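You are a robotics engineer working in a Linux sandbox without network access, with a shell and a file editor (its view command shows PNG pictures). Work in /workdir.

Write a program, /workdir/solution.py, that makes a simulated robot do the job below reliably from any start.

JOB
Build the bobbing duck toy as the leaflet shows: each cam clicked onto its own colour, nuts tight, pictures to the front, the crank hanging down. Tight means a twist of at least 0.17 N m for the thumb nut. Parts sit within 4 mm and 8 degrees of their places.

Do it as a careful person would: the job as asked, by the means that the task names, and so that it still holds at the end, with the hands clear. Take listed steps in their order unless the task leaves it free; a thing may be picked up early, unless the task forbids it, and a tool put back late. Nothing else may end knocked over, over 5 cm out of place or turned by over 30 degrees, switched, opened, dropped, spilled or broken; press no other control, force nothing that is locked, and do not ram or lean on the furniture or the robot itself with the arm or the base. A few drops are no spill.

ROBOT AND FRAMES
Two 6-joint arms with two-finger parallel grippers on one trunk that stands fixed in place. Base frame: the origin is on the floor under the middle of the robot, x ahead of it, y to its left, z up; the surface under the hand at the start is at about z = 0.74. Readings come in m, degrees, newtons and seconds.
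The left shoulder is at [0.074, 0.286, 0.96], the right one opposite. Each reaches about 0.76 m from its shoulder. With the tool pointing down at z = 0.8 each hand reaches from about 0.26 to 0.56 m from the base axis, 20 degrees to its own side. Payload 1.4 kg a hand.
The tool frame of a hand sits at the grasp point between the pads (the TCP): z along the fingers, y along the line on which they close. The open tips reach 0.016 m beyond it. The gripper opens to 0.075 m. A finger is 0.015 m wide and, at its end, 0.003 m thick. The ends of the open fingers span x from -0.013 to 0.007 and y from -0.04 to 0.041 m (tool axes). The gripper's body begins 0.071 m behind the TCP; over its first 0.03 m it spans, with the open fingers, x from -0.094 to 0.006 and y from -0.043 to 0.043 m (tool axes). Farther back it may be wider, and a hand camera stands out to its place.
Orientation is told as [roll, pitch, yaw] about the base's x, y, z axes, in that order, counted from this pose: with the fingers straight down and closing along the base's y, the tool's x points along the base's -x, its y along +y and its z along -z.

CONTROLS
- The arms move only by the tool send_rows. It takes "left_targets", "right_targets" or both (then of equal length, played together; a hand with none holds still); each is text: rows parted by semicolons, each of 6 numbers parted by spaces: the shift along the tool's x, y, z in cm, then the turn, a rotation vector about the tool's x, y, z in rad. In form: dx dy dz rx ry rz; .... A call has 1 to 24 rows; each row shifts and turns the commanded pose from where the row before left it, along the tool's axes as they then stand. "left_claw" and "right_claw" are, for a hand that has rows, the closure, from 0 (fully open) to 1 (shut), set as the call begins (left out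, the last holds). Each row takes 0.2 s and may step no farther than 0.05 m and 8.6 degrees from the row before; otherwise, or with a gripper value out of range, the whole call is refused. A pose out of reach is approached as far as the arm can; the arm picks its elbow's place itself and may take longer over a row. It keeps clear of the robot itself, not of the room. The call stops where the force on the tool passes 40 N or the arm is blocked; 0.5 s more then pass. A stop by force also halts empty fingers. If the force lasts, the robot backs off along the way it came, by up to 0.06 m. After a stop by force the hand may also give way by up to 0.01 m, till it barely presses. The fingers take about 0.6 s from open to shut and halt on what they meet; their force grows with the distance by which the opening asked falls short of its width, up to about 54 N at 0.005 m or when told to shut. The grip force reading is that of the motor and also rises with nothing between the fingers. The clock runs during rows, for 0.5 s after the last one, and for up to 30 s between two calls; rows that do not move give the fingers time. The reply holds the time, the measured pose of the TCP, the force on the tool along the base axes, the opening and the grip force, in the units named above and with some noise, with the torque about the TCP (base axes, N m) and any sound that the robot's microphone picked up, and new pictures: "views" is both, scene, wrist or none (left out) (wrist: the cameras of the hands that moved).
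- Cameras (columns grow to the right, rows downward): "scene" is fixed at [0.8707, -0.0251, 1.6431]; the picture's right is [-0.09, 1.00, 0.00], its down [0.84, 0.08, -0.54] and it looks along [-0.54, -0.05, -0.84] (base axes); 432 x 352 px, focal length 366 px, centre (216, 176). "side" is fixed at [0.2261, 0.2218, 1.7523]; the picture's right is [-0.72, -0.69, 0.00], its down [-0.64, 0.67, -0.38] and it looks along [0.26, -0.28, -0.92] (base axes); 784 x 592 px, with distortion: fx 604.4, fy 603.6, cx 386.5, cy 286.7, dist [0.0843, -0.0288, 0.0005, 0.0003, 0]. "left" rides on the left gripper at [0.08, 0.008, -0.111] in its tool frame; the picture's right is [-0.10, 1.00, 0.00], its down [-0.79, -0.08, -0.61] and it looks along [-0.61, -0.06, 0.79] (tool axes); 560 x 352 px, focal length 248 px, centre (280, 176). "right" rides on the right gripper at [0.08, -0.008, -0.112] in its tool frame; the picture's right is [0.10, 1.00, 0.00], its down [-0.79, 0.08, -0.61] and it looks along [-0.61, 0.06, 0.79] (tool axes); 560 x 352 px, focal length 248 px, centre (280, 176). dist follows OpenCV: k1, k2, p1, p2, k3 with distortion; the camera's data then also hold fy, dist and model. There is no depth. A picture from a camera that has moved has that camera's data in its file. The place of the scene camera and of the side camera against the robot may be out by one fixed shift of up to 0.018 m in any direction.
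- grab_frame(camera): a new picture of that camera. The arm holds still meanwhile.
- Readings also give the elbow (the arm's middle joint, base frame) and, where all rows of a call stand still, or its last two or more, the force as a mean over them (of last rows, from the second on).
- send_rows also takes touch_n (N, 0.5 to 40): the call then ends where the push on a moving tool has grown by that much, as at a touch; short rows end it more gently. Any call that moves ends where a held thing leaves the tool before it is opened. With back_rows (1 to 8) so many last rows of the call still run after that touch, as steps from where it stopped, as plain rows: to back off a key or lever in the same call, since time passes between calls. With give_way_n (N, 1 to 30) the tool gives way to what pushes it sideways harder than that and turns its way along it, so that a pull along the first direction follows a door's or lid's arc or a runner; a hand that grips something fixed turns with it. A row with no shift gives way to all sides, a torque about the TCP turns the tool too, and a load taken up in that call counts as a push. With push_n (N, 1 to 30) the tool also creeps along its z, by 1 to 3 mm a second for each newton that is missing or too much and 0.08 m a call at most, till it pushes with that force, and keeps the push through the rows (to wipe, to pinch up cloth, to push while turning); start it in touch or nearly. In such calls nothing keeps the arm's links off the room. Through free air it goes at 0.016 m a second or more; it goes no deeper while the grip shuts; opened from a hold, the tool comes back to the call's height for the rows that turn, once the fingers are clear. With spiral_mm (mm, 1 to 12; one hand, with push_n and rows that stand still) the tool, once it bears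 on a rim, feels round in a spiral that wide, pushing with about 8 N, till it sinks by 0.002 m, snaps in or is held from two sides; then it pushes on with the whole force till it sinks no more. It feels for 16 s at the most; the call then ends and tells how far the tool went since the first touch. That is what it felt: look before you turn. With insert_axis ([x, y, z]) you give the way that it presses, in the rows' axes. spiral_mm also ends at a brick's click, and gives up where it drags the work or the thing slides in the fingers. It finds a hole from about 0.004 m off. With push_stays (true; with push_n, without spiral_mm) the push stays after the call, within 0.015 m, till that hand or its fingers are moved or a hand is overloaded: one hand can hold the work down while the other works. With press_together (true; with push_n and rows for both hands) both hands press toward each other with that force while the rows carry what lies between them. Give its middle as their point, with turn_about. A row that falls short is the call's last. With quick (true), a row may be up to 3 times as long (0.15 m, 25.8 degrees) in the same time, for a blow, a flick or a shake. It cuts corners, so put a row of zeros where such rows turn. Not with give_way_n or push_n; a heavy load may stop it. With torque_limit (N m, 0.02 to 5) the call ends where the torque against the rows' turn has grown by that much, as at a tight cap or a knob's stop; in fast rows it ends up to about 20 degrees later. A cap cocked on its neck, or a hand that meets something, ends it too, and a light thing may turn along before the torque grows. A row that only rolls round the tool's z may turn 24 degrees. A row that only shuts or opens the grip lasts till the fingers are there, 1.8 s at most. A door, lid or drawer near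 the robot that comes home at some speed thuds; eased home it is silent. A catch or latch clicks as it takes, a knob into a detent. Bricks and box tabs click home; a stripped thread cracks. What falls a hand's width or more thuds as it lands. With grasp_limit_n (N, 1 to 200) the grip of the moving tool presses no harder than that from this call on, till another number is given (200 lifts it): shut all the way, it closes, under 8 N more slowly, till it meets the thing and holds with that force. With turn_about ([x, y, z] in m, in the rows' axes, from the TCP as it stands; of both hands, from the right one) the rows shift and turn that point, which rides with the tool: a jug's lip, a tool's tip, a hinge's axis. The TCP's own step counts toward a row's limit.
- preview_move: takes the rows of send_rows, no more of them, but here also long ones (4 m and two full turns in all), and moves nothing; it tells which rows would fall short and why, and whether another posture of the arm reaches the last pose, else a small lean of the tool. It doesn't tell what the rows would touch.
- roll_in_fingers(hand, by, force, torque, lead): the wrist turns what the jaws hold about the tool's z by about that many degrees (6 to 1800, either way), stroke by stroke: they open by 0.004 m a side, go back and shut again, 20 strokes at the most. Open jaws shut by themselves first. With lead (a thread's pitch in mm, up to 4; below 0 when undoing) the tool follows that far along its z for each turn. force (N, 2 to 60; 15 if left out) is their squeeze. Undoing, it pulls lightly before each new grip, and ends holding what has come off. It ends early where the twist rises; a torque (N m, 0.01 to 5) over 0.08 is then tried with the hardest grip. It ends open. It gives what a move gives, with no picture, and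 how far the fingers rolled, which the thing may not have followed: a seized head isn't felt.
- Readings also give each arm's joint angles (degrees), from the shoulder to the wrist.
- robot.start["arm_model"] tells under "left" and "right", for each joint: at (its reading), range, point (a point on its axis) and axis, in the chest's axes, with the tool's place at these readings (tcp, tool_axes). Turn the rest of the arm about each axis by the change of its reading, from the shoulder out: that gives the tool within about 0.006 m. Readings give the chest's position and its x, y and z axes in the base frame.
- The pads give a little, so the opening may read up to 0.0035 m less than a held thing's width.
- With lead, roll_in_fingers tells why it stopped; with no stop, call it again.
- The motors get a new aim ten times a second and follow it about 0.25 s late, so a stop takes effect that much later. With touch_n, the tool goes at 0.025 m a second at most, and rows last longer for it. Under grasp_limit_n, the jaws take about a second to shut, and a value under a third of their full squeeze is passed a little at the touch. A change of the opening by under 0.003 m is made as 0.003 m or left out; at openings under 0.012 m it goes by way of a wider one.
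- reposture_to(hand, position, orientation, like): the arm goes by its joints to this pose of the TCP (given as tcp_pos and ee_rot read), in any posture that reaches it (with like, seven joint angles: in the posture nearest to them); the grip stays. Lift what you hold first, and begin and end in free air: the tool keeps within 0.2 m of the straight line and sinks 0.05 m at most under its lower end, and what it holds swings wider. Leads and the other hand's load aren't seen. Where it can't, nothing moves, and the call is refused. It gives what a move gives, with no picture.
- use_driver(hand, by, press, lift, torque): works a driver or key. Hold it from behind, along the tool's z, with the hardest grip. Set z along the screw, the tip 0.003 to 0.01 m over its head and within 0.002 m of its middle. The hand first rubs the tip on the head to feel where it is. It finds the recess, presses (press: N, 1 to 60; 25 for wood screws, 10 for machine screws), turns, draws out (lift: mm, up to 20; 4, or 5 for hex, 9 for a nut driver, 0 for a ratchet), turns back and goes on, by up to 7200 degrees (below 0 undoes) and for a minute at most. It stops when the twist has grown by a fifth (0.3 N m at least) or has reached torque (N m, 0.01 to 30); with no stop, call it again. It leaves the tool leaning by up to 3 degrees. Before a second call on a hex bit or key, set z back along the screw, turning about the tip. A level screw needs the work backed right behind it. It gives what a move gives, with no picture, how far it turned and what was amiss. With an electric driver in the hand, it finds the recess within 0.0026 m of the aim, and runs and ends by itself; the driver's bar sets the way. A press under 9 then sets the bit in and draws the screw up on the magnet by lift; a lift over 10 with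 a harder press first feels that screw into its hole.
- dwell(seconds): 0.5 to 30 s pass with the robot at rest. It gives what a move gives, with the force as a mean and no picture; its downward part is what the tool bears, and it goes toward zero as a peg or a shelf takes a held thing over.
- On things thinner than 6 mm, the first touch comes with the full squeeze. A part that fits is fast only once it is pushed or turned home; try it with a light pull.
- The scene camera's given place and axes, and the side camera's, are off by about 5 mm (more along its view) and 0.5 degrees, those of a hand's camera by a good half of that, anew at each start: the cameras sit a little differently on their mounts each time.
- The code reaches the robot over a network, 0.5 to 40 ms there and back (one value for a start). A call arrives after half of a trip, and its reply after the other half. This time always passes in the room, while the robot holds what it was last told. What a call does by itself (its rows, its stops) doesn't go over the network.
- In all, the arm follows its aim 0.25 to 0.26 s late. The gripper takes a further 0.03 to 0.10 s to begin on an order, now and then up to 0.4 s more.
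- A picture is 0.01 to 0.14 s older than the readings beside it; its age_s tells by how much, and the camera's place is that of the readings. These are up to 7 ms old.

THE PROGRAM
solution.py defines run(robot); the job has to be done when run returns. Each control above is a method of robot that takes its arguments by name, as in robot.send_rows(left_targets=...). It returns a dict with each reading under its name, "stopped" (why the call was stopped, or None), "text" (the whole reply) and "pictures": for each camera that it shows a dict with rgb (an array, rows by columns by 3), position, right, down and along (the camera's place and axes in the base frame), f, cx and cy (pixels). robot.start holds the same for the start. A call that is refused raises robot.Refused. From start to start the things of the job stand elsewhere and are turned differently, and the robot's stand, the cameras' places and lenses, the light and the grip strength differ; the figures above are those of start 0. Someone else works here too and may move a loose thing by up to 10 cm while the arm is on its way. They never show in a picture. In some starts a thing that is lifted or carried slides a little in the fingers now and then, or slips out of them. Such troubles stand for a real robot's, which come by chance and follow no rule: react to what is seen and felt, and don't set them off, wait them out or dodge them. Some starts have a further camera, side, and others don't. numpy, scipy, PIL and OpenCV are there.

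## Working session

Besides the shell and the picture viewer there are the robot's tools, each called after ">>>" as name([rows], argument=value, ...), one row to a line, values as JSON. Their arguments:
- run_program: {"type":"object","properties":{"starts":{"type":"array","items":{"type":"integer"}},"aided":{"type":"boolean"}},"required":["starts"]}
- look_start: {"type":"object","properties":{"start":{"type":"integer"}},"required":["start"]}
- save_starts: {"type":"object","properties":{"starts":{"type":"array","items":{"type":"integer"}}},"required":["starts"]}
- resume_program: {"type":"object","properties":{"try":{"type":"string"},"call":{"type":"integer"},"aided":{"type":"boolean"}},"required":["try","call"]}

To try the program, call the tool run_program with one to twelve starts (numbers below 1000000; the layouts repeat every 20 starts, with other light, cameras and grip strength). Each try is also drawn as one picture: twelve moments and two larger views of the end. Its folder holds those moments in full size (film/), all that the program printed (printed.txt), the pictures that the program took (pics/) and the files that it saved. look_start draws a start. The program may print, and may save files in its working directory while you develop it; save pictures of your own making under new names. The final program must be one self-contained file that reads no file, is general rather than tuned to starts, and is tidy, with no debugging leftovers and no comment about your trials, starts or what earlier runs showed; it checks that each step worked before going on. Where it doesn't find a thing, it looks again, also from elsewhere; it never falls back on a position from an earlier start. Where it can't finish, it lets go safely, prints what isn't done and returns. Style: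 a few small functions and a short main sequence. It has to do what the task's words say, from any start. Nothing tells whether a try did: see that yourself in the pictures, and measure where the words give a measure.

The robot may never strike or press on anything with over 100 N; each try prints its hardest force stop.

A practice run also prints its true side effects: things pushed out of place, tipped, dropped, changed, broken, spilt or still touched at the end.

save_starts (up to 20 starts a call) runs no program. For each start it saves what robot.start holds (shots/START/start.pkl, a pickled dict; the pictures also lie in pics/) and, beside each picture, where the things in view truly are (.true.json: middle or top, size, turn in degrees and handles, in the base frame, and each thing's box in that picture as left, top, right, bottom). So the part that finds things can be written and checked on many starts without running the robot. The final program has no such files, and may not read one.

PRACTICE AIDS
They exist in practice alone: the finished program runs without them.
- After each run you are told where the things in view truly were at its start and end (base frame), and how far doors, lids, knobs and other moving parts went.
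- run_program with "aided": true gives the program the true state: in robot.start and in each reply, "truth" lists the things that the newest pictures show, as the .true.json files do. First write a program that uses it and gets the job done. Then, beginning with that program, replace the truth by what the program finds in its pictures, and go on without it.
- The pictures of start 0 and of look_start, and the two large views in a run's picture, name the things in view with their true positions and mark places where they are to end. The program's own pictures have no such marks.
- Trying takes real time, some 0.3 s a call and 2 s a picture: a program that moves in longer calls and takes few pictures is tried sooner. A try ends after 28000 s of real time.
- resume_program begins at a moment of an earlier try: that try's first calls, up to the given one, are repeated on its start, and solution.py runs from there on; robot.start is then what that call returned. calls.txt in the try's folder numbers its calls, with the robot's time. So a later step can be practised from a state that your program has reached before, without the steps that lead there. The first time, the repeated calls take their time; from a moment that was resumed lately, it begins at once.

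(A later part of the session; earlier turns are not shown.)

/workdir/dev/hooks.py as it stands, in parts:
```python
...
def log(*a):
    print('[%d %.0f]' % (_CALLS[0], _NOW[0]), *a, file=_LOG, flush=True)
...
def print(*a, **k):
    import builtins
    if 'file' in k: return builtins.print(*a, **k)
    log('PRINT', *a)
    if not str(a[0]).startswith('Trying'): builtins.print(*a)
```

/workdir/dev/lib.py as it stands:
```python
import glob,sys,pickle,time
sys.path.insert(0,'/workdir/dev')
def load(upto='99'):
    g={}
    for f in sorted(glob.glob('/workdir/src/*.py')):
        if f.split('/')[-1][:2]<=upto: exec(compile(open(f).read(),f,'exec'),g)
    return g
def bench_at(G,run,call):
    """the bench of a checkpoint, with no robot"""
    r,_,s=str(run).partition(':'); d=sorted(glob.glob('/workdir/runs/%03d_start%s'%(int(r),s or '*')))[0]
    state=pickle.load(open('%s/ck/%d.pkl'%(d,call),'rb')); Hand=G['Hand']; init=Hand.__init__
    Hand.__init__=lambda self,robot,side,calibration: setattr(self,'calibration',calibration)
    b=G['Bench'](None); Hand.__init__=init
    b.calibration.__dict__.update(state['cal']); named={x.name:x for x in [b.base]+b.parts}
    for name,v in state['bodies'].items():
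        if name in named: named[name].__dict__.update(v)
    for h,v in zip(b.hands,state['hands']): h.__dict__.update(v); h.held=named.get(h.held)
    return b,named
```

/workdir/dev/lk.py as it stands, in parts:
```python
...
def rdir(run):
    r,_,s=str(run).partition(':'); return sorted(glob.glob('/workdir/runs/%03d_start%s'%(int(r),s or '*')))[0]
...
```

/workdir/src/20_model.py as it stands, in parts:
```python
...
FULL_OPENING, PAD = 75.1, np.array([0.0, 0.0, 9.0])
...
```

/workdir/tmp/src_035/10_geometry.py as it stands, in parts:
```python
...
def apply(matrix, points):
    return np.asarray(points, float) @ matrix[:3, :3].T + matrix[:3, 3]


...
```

```bash
cd /workdir && cat > dev/lg.sh <<'EOF'
#!/bin/bash
# lg.sh RUN START FROM TO [exclude-regex]
awk -F'[][ ]' -v a=$3 -v b=$4 '$2>=a && $2<=b' /workdir/runs/$(printf %03d $1)_start$2/log.txt | grep -v "${5:-CHECKPOINT\|PRINT}" | sed 's/-0\.0/0/g; s/ 0\.0/ 0/g; s/(0\.0/(0/g; s/  */ /g' | cut -c1-${W:-150}
EOF
chmod +x dev/lg.sh; dev/lg.sh 36 7 560 700 | grep -v "press" | head -70
```

```text
[565 996] slide_in -> False (-2.9 2.7 3.3 | -4.3 -2.5 -0.3)
[567 999] LOOK 84 l (0.1 -0.1 -0.1 | 0 0 0) 0.91/459 0.98/81 0.97/66 
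[567 999] fit teal wave ok 0.73/164 (0 0.2 -0.3 | -1.1 0.4 -0.7) s3
[567 999] fit pond deck ok 0.81/250 (-1.2 2.3 -0.3 | 0 0.1 0) s6
[570 1002] slide_in [0. 0.] from (-0.4 0.3 16.1 | -0.1 0 -0.2)
[587 1023] slide_in -> False (-1.6 2.0 2.7 | -2.3 -1.9 0.2)
[589 1026] LOOK 85 l (-0.2 -0.4 0.1 | 0 0 0) 0.91/478 0.97/80 0.96/68 
[589 1026] fit teal wave ok 0.83/138 (0.1 0.1 -0.2 | -0.5 0.3 -0.8) s2
[589 1026] fit pond deck ok 0.81/265 (-1.2 2.1 -0.3 | 0 0.2 0.2) s6
[590 1027] slide_in [0. 0.8] from (-0.3 0.7 16.2 | -0.1 -0.1 0)
[607 1047] slide_in -> False (-1.9 2.0 2.3 | -1.3 -1.2 0.2)
[609 1050] LOOK 86 l (0.1 0.4 -0.1 | 0.1 0 0) 0.91/483 0.98/81 0.97/66 
[609 1050] fit teal wave ok 0.87/127 (0.1 0 -0.2 | -0.5 0.4 -0.8) s2
[609 1050] fit pond deck ok 0.78/263 (-1.2 2.0 -0.2 | 0 0.2 0.2) s5
[610 1051] slide_in [-0. -0.8] from (0.1 -0.3 15.3 | 0.1 -0.3 0.1)
[627 1072] slide_in -> False (-1.7 1.2 2.3 | -0.4 -0.2 -0.2)
[629 1074] LOOK 87 l (0.4 0.1 0.1 | 0 0 0) 0.92/477 0.98/81 1.00/63 
[629 1074] fit teal wave ok 0.90/130 (0 0 -0.3 | -0.7 0.4 -0.8) s3
[629 1074] fit pond deck ok 0.84/263 (-1.0 1.9 -0.2 | 0 0.1 0.2) s5
[630 1076] slide_in [0.8 0. ] from (0.8 0.1 14.9 | 0.1 -0.1 0)
[647 1096] slide_in -> False (-0.8 1.3 2.0 | -1.0 0 -0.2)
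[649 1099] LOOK 88 l (-0.4 0 -0.2 | 0 0 -0.1) 0.91/474 0.99/82 0.97/65 
[649 1099] fit teal wave ok 0.86/129 (0.1 0 -0.2 | -0.6 0.3 -0.8) s3
[649 1099] fit pond deck ok 0.83/268 (-1.1 2.0 -0.3 | 0 0.2 0.2) s5
[652 1102] slide_in [-0.8 0. ] from (-1.3 0 15.0 | 0.2 0 -0.1)
[669 1122] slide_in -> False (-0.8 0 1.9 | -1.4 0.5 -0.1)
[671 1125] LOOK 89 l (-0.1 -0.2 0.1 | 0 0 0) 0.89/471 0.96/82 0.98/64 
[671 1125] fit teal wave ok 0.80/135 (0.1 0.1 -0.2 | -0.5 0.2 -0.7) s2
[671 1125] fit pond deck ok 0.90/266 (-1.0 1.9 -0.3 | 0 0.1 0.1) s5
[673 1127] slide_in [0. 0.] from (0.3 -0.1 14.9 | 0 0.1 0)
[691 1149] slide_in -> True (-0.9 1.5 1.5 | -1.3 1.2 -0.1)
[695 1154] LOOK 90 l (0.4 0.3 0.4 | 0 0 0.1) 0.89/457 0.97/80 1.00/58 
[695 1154] fit teal wave ok 0.92/113 (-0.3 0 0.5 | 0.9 0.6 0) s1
[695 1154] NOT HOME teal wave (-0.9 0.7 6.6 | -0.6 1.8 0)
[695 1154] take teal wave right w4 lean 2 leeway 19
```

```bash
cd /workdir && grep -h "stroke" runs/036_start1/log.txt | cut -c1-220 | tail -14; dev/lg.sh 36 1 552 600 | head -30;  grep -h "stroke . True" runs/036_start*/log.txt | cut -c1-200
```

```text
[483 822] stroke l True turned 2220.0 w 23.1 0.05 0.05 0.07 0.10 0.14 0.16 0.24 0.31 0.33 0.38
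[529 907] stroke l False turned 210.0 w 23.8 0.04 0.03 0.09
[540 928] stroke l False turned 420.0 w 23.8 0.04 0.09 0.08
[551 949] stroke l False turned 630.0 w 23.4 0.06 0.09 0.09
[579 996] stroke r False turned 810.0 w 23.4 0.00 0.06 0.02
[589 1014] stroke r False turned 990.0 w 23.4 0.08 0.04 0.04
[598 1031] stroke r False turned 1170.0 w 23.4 0.07 0.09 0.01
[606 1048] stroke r False turned 1350.0 w 23.4 0.04 -0.02 0.01
[614 1065] stroke r False turned 1530.0 w 23.1 0.01 0.00 0.07
[623 1082] stroke r False turned 1710.0 w 23.1 0.09 0.05 0.05
[635 1102] stroke r False turned 1890.0 w 23.1 0.07 0.04 0.04 0.03 0.03
[653 1127] stroke r False turned 2070.0 w 23.1 0.07 0.05 0.07 0.04 0.08 0.12 0.09 0.09 0.08 0.05 0.09 0.06
[671 1151] stroke r False turned 2250.0 w 23.1 0.07 0.07 0.10 0.12 0.05 0.09 0.07 0.07 0.04 0.08 0.09 0.21
[681 1163] stroke r True turned 2270.0 w 23.1 0.47 0.55
[555 955] LOOK 81 l (-0.9 2.9 -1.4 | 0.3 0.4 0.1) 0.97/532 0.97/103 0.99/230 base(12.9 -10.1 0.3 | 0.1 0.1 7.8) 
[556 957] SHORT ['left hand out of reach, approached as far as the arm can: row 2 (row 2: joint 4, 6 at its end (1 is at the shoulder); short by 006 m
[558 959] SHORT ['left hand out of reach, approached as far as the arm can: row 2 (row 2: joint 4, 6 at its end (1 is at the shoulder); short by 007 m
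[560 960] SHORT ['left hand out of reach, approached as far as the arm can: row 3 (row 3: joint 4, 6 at its end (1 is at the shoulder); short by 008 m
[560 960] STOPPED send_rows stopped in row 3 (left hand): the force on the tool passed its limit at 40 N (the readings are from after the stop); the c
[565 965] TROUBLE the right nut is not tight
[571 982] LOOK 82 r (-1.3 1.7 0.2 | -0.2 0 0.3) 0.98/681 0.97/147 0.99/144 base(2.1 -0.6 0 | 0 0 1.3) 
[574 984] LOOK 83 r (1.2 -2.0 0 | -0.1 0 -0.3) 0.99/659 0.97/151 0.92/157 
[579 996] stroke r False turned 810.0 w 23.4 00 06 02
[583 1002] LOOK 84 r (0 -0.1 -0.2 | 0 0 0) 0.99/674 0.98/146 0.90/158 
[589 1014] stroke r False turned 990.0 w 23.4 08 04 04
[593 1020] LOOK 85 r (0 0.7 0.2 | 0.1 -0.1 0.1) 0.99/673 0.98/149 0.90/162 
[598 1031] stroke r False turned 1170.0 w 23.4 07 09 01
[483 822] stroke l True turned 2220.0 w 23.1 0.05 0.05 0.07 0.10 0.14 0.16 0.24 0.31 0.33 0.38
[681 1163] stroke r True turned 2270.0 w 23.1 0.47 0.55
[467 755] stroke l True turned 2195.0 w 23.4 0.13 0.34 0.37
[622 1044] stroke r True turned 2195.0 w 23.0 0.06 0.04 0.05 0.08 0.20 0.28 0.46
[385 679] stroke l True turned 2210.0 w 23.2 0.09 0.08 0.10 0.13 0.16 0.19 0.32 0.35
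[545 960] stroke r True turned 2210.0 w 23.2 0.03 0.08 -0.01 0.12 0.10 0.18 0.34 0.42
[402 680] stroke l True turned 2215.0 w 23.2 0.08 0.04 0.14 0.07 0.13 0.26 0.29 0.28 0.29 0.30 0.39
[560 970] stroke l True turned 2195.0 w 23.2 0.06 0.01 0.04 0.11 0.16 0.40 0.51
[353 641] stroke l True turned 2200.0 w 23.4 0.05 0.06 0.10 0.10 0.17 0.21 0.30 0.40
[504 914] stroke r True turned 2195.0 w 23.2 0.06 0.04 0.05 0.10 0.19 0.47 0.45
```

```bash
cd /workdir/dev && sed -i "s/s\/-0\\\\.0\/0\/g; s\/ 0\\\\.0\/ 0\/g; s\/(0\\\\.0\/(0\/g; /s\/-0\\\\.0\\\\b\/0\/g; s\/\\\\b0\\\\.0\\\\b\/0\/g; /" lg.sh; cat > sn.py <<'EOF'
"""sn.py RUN:START from to : the sends"""
from lk import *
R=pickle.load(open(rdir(sys.argv[1])+'/sends.pkl','rb'))
for x in R:
    if int(sys.argv[2])<=x['call']<=int(sys.argv[3]):
        t=x['tool']; print(x['call'],x['side'][0],len(x['aims']),'pad',apply(t,PAD).round(1),'q',np.degrees(x['joints']).round(0).astype(int),'lag',np.degrees(x['aims'][-1]-x['joints']).round(1),'F',x['force'],'w%.1f'%x['width'],'' if x['ok'] else 'STOP')
EOF
python3 sn.py 36:1 540 556 | sed 's/  */ /g'; ./lg.sh 36 1 519 551 | grep LOOK
```

```text
540 l 15 pad [ 35.7 -85.1 115.6] q [ -44 57 42 74 -14 -101] lag [-0.3 2.4 0.7 4. -0. -0.4] F [-3.1, 2.6, 2.9] w23.8 
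541 l 1 pad [ 35.7 -84.4 116.2] q [ -44 56 43 74 -14 -101] lag [ 0.1 0.3 -0.8 0.4 -0.2 0.2] F [-7.4, 5.4, 0.2] w23.8 
542 l 3 pad [ 36.4 -84.9 113.5] q [ -44 56 43 73 -14 -101] lag [ 0.1 -0. -0.9 1. -0.2 0.2] F [5.0, -3.8, 1.9] w38.8 
543 l 15 pad [ 33.1 -88.7 120.1] q [-45 58 39 79 14 110] lag [ 0.2 0.8 -1. 4.4 0.2 0.2] F [-3.3, 3.5, -1.4] w38.8 
544 l 1 pad [ 33.8 -89.1 120.8] q [-45 58 39 79 14 110] lag [ 0.2 0.7 -0.8 4.4 0.2 0.3] F [-6.6, 6.7, -2.6] w38.8 
545 l 1 pad [ 57.1 -106.3 125.9] q [-44 61 33 76 14 111] lag [ 0.6 1.3 -1.3 10.1 0.2 0.7] F [-10.6, 9.9, -3.7] w38.8 
546 l 1 pad [ 52.9 -101.8 116.7] q [-44 61 34 77 14 111] lag [ 0.7 0.9 -2. 9.5 -0.1 0.8] F [1.8, -1.5, -1.6] w38.8 
547 l 1 pad [ 59.1 -106.5 121.3] q [-44 61 32 76 14 111] lag [ 0.6 0.1 -1. 10.4 0. 0.9] F [-7.6, 9.3, -5.1] w38.8 
548 l 3 pad [ 60.3 -106.8 121.4] q [-44 62 32 76 14 112] lag [ 0.2 -0. -0.1 0.4 -0.3 0.4] F [4.8, -5.8, 2.0] w24.1 
549 l 15 pad [ 42.1 -88.7 116.5] q [-44 51 53 55 11 41] lag [ 0.6 1.2 1.6 4.7 -0.6 -1. ] F [2.2, -3.3, 4.3] w23.1 
550 l 15 pad [ 44.6 -82.3 116.4] q [-43 50 54 53 -7 -28] lag [-0.4 2.2 1.4 4.6 0.1 -0.7] F [-2.3, 3.3, 2.4] w23.4 
551 l 15 pad [ 45.1 -85.4 116.9] q [-43 59 37 76 -14 -99] lag [-0.2 2.1 2. 3.6 0.3 -0.3] F [-2.2, 1.2, 3.7] w23.4 
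552 l 1 pad [ 45.7 -85.5 118.1] q [-43 59 37 76 -14 -99] lag [ 0.2 0.6 -1. 0.9 -0.2 0.2] F [6.8, -6.4, 3.7] w23.4 
553 l 3 pad [ 44.2 -82.7 115.5] q [-43 59 39 75 -14 -99] lag [ 0.1 0.7 -2.1 1. -0.1 0.2] F [1.3, -1.3, 0.4] w38.5 
554 l 15 pad [ 59.2 -105.1 128.5] q [-44 60 33 77 13 112] lag [ 0.1 1.7 -1.1 10. 0.9 0.3] F [-8.4, 8.4, -4.2] w38.5 
555 l 1 pad [ 56.6 -100.8 120.8] q [-44 61 34 77 13 112] lag [ 0.1 1.5 -2.3 10. 0.4 0.4] F [-9.2, 9.5, -5.8] w38.5 
[519 890] LOOK 77 l (-0.8 2.6 -1.2 | 0.3 0.2 0.2) 0.96/645 0.98/126 0.98/198 
[522 893] LOOK 78 l (-0.4 -0.2 -1.2 | 0 0.1 0) 0.96/635 0.97/129 0.99/201 
[533 913] LOOK 79 l (1.1 0.9 1.0 | -0.1 -0.1 0.1) 0.96/632 0.98/124 0.86/201 base(3.0 1.7 0 | 0 0 1.3) 
[544 934] LOOK 80 l (-2.2 -1.0 -0.1 | 0.1 0 -0.2) 0.95/609 0.97/119 0.77/209 base(4.6 0.2 0 | 0 0 2.3) 
```

```bash
cd /workdir/dev && ./lg.sh 36 7 545 566 | head -24; python3 lk.py 36:7 85,90 100 0 460 230 1.7
```

```text
[545 972] press 22 ((-1.5, 0, 0),) (-2.6 -0.1 5.3 | -5.0 -1.5 0.1) -> (-3.5 1.5 3.2 | -5.8 -2.1 0.1) [-0.1, -0.8, 23.0]
[545 972] slide_in -> False (-3.5 1.5 3.2 | -5.8 -2.1 0.1)
[547 974] LOOK 83 l (0.8 0.7 0.4 | 0 0 0.2) 0.89/433 0.97/80 0.94/64 
[547 974] fit teal wave ok 0.72/154 (0.1 -0.1 0.2 | -0.4 0.2 -0.6) s2
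[547 974] fit pond deck ok 0.77/256 (-1.2 2.5 -0.3 | 0 0.1 -0.1) s6
[548 976] slide_in [0. 0.] from (-0.6 0.5 16.2 | -0.4 0 0.1)
[551 980] press 8 ((0, 0, 0),) (-0.7 1.0 9.1 | -0.2 -0.1 0) -> (-0.4 0.4 8.9 | -0.7 -0.4 0) [0.6, -1.1, 10.5]
[552 982] press 8 ((0, 1.5, 0),) (-0.4 0.4 8.9 | -0.7 -0.4 0) -> (-1.4 -0.3 8.4 | -1.0 0 -0.1) [-3.6, 5.3, 8.7]
[553 983] press 8 ((0, -1.5, 0),) (-1.4 -0.3 8.4 | -1.0 0 -0.1) -> (-1.5 0 8.3 | -1.5 -0.8 -0.1) [1.3, -1.1, 12.0]
[554 984] press 8 ((1.5, 0, 0),) (-1.5 0 8.3 | -1.5 -0.8 -0.1) -> (-1.3 -0.2 8.4 | -1.0 -0.9 -0.2) [-1.7, 3.7, 8.0]
[555 985] press 8 ((-1.5, 0, 0),) (-1.3 -0.2 8.4 | -1.0 -0.9 -0.2) -> (-1.9 -0.4 8.0 | -2.2 -1.4 -0.2) [1.1, -0.1, 10.4]
[556 986] press 15 ((0, 0, 0),) (-1.9 -0.4 8.0 | -2.2 -1.4 -0.2) -> (-1.4 -1.1 7.8 | -2.5 -1.6 -0.2) [1.8, -0.6, 16.7]
[557 987] press 15 ((0, 1.5, 0),) (-1.4 -1.1 7.8 | -2.5 -1.6 -0.2) -> (-1.8 -1.0 7.5 | -2.6 -0.6 -0.3) [-3.6, 3.1, 15.5]
[558 988] press 15 ((0, -1.5, 0),) (-1.8 -1.0 7.5 | -2.6 -0.6 -0.3) -> (-1.6 -0.9 7.4 | -3.1 -1.4 -0.3) [0.4, 2.3, 16.7]
[559 990] press 15 ((1.5, 0, 0),) (-1.6 -0.9 7.4 | -3.1 -1.4 -0.3) -> (-1.6 -0.4 7.6 | -2.5 -1.1 -0.2) [-2.0, 4.5, 15.1]
[560 991] press 15 ((-1.5, 0, 0),) (-1.6 -0.4 7.6 | -2.5 -1.1 -0.2) -> (-1.4 -0.9 7.2 | -3.8 -1.5 -0.3) [-0.2, 1.1, 16.7]
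[561 992] press 22 ((0, 0, 0),) (-1.4 -0.9 7.2 | -3.8 -1.5 -0.3) -> (-3.1 1.7 3.6 | -3.7 -1.4 -0.3) [0.3, -0.8, 23.0]
[562 993] press 22 ((0, 1.5, 0),) (-3.1 1.7 3.6 | -3.7 -1.4 -0.3) -> (-2.4 1.5 4.4 | -3.7 -0.7 -0.2) [-1.2, 1.9, 21.7]
[563 994] press 22 ((0, -1.5, 0),) (-2.4 1.5 4.4 | -3.7 -0.7 -0.2) -> (-3.1 2.4 3.7 | -3.7 -2.0 -0.3) [-0.2, 0.4, 23.7]
[564 995] press 22 ((1.5, 0, 0),) (-3.1 2.4 3.7 | -3.7 -2.0 -0.3) -> (-2.7 1.3 4.4 | -3.4 -1.8 -0.4) [-0.7, 2.8, 21.1]
[565 996] press 22 ((-1.5, 0, 0),) (-2.7 1.3 4.4 | -3.4 -1.8 -0.4) -> (-2.9 2.7 3.3 | -4.3 -2.5 -0.3) [0.3, -0.1, 23.1]
[565 996] slide_in -> False (-2.9 2.7 3.3 | -4.3 -2.5 -0.3)
```

View /workdir/tmp/a.png

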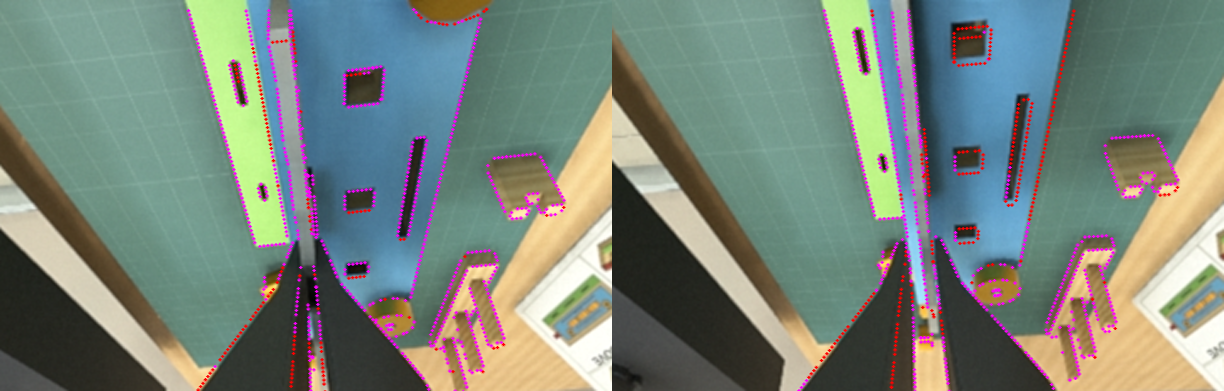

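```bash
cd /workdir/dev && python3 - <<'EOF'
from lk import *
R=pickle.load(open(rdir('36:1')+'/sends.pkl','rb'))
for x in R:
    if x['call'] in (522,524,525,526,532,533,534,535,536,543,544,545,546,547,554): print(x['call'],'aim',np.degrees(x['aims'][-1]).round(1),'q',np.degrees(x['joints']).round(1),'T',x['torque'],'F',x['force'],x['options'])
import glob
print('other large J4 aims')
for d in sorted(glob.glob('/workdir/runs/03[56]_start*')):
    R=pickle.load(open(d+'/sends.pkl','rb')); A=np.degrees([np.r_[x['aims'][-1],x['joints']] for x in R if x['ok'] and not x['held'] and x['width']>30])
    for lo,hi in ((70,76),(76,80),(80,84),(84,99)):
        m=(A[:,3]>lo)&(A[:,3]<=hi)
        if m.sum(): print(d[-11:],lo,m.sum(),'lag %.1f max %.1f'%(np.median(A[m,3]-A[m,9]),(A[m,3]-A[m,9]).max()),'elbow min %.0f'%A[m,2].min(),end=' | ')
    print()
EOF
sed -n '543,546p' ../runs/036_start1/calls.txt | cut -c1-400
```

```text
522 aim [-45.5  55.9  40.6  81.6  14.2 109.5] q [-45.6  56.6  41.2  79.9  14.5 109.2] T [-0.08, -0.04, 0.01] F [1.8, -2.3, -0.2] {'views': 'wrist'}
524 aim [-45.5  56.5  40.   82.   14.2 109.6] q [-45.6  56.6  41.2  79.9  14.5 109.2] T [-0.01, -0.05, -0.03] F [2.1, -4.0, 0.4] {}
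525 aim [-45.5  56.6  39.9  82.   14.3 109.6] q [-45.6  56.5  41.5  79.9  14.5 109.4] T [-0.08, -0.15, 0.0] F [-1.9, 1.6, -1.4] {}
526 aim [-45.5  56.4  41.2  79.9  14.3 109.4] q [-45.6  56.7  41.1  79.8  14.5 109. ] T [-0.05, -0.01, 0.05] F [-2.4, 2.2, -0.1] {'left_claw': 1.0}
532 aim [-45.5  57.2  40.   82.   13.9 109.6] q [-45.6  56.3  41.3  79.8  14.5 109.2] T [-0.17, -0.16, -0.06] F [-7.3, 8.7, -2.3] {'quick': True}
533 aim [-45.5  57.2  40.   82.   13.9 109.6] q [-45.6  56.3  40.9  79.7  14.4 109.4] T [-0.1, -0.14, -0.04] F [-3.6, 4.4, -1.5] {'views': 'wrist'}
534 aim [-44.8  58.5  37.9  83.2  13.8 110.4] q [-45.2  57.   39.8  79.1  14.1 110. ] T [-0.43, -0.49, 0.03] F [-8.2, 7.9, -4.0] {}
535 aim [-45.1  58.7  37.7  83.3  14.4 110.5] q [-45.2  57.5  39.   79.1  14.1 110. ] T [-0.31, -0.28, -0.02] F [-4.4, 5.5, -1.9] {}
536 aim [-45.1  58.8  37.6  83.4  14.5 110.6] q [-45.3  58.8  37.   78.9  14.5 110. ] T [-0.26, -0.26, -0.07] F [3.7, -4.2, 0.7] {}
543 aim [-44.7  58.6  37.9  83.3  13.9 110.6] q [-44.9  57.8  38.9  78.9  13.7 110.4] T [-0.21, -0.23, -0.06] F [-3.3, 3.5, -1.4] {'quick': True}
544 aim [-44.7  58.6  37.9  83.3  13.9 110.6] q [-44.9  57.8  38.7  78.8  13.8 110.3] T [-0.33, -0.25, -0.01] F [-6.6, 6.7, -2.6] {'views': 'wrist'}
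545 aim [-43.7  61.9  31.7  86.5  14.3 112.2] q [-44.3  60.5  32.9  76.5  14.1 111.5] T [-0.75, -0.84, 0.02] F [-10.6, 9.9, -3.7] {}
546 aim [-43.7  62.1  31.5  86.6  14.  112.3] q [-44.3  61.2  33.5  77.1  14.1 111.5] T [-0.45, -0.44, -0.07] F [1.8, -1.5, -1.6] {}
547 aim [-43.6  61.5  31.4  86.7  14.  112.4] q [-44.2  61.3  32.4  76.3  13.9 111.5] T [-0.69, -0.74, -0.01] F [-7.6, 9.3, -5.1] {}
554 aim [-43.6  62.   31.7  86.6  13.8 112.4] q [-43.7  60.3  32.8  76.6  12.8 112.1] T [-0.73, -0.68, -0.06] F [-8.4, 8.4, -4.2] {'quick': True}
other large J4 aims
/035_start0 70 33 lag 0.0 max 0.5 elbow min 56 | /035_start0 76 37 lag 0.0 max 0.5 elbow min 44 | /035_start0 80 49 lag 0.3 max 1.0 elbow min 40 | 

035_start10 70 1 lag 0.8 max 0.8 elbow min 56 | 035_start10 80 68 lag -0.2 max 1.1 elbow min 37 | 035_start10 84 19 lag -0.2 max 0.6 elbow min 35 | 
/035_start7 70 2 lag 0.5 max 0.6 elbow min 63 | 
/036_start1 70 3 lag 1.0 max 3.6 elbow min 25 | /036_start1 76 3 lag 0.0 max 1.0 elbow min 37 | /036_start1 80 26 lag 1.8 max 4.4 elbow min 38 | /036_start1 84 39 lag 0.4 max 10.4 elbow min 31 | 
036_start10 70 66 lag -0.1 max 1.1 elbow min 39 | 036_start10 76 60 lag 0.2 max 1.0 elbow min 38 | 036_start10 80 17 lag 0.2 max 0.5 elbow min 36 | 036_start10 84 17 lag -0.6 max 0.2 elbow min 32 | 
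036_start13 70 16 lag 0.1 max 0.3 elbow min 55 | 036_start13 76 35 lag 0.0 max 0.6 elbow min 40 | 036_start13 80 2 lag -0.1 max -0.1 elbow min 65 | 036_start13 84 2 lag -0.3 max -0.3 elbow min 60 | 
036_start16 70 13 lag 0.4 max 1.1 elbow min 54 | 036_start16 76 7 lag 0.1 max 0.6 elbow min 58 | 036_start16 80 40 lag 0.4 max 0.8 elbow min 56 | 036_start16 84 2 lag 0.8 max 0.8 elbow min 52 | 
/036_start7 70 39 lag -0.0 max 0.5 elbow min 64 | /036_start7 76 2 lag 0.1 max 0.1 elbow min 59 | 

543 933.4 s send_rows
544 934.1 s send_rows
545 935.2 s send_rows
546 936.0 s send_rows
```

```bash
cd /workdir && wc -l src/* && ls dev exp && ls -d */ | head -50
```

```text
   16 src/00_head.py
  132 src/10_geometry.py
  193 src/20_model.py
  103 src/30_vision.py
  105 src/31_edges.py
  153 src/32_fit.py
  128 src/35_search.py
  104 src/40_kinematics.py
  218 src/45_hand.py
   48 src/50_planning.py
  259 src/60_bench.py
  116 src/65_plans.py
  126 src/70_handling.py
   92 src/75_fastening.py
  123 src/90_main.py
 1916 total
dev:
__pycache__
ba.py
ba2.py
basic.py
cal1.pkl
calib0.py
calib1.py
do.py
ed.py
face.py
feas.py
fing.py
fing2.pkl
fing2.py
fing3.py
hooks.py
kin.py
lg.sh
lib.py
lk.py
parts1.pkl
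parts1.py
sm.py
sn.py
t.py
t1.py
t10.py
t11.py
t12.py
t13.py
t14.py
t15.py
t16.py
t17.py
t18.py
t19.py
t2.py
t20.py
t3.py
t4.py
t5.py
t6.py
t7.py
t8.py
t9.py
u.py
view.py

exp:
e1.py
e10.py
e11.py
e12.py
e13.py
e14.py
e15.py
e16.py
e2.py
e3.py
e4.py
e5.py
e6.py
e7.py
e8.py
e9.py
dev/
exp/
pics/
runs/
shots/
src/
start0/
tmp/
```

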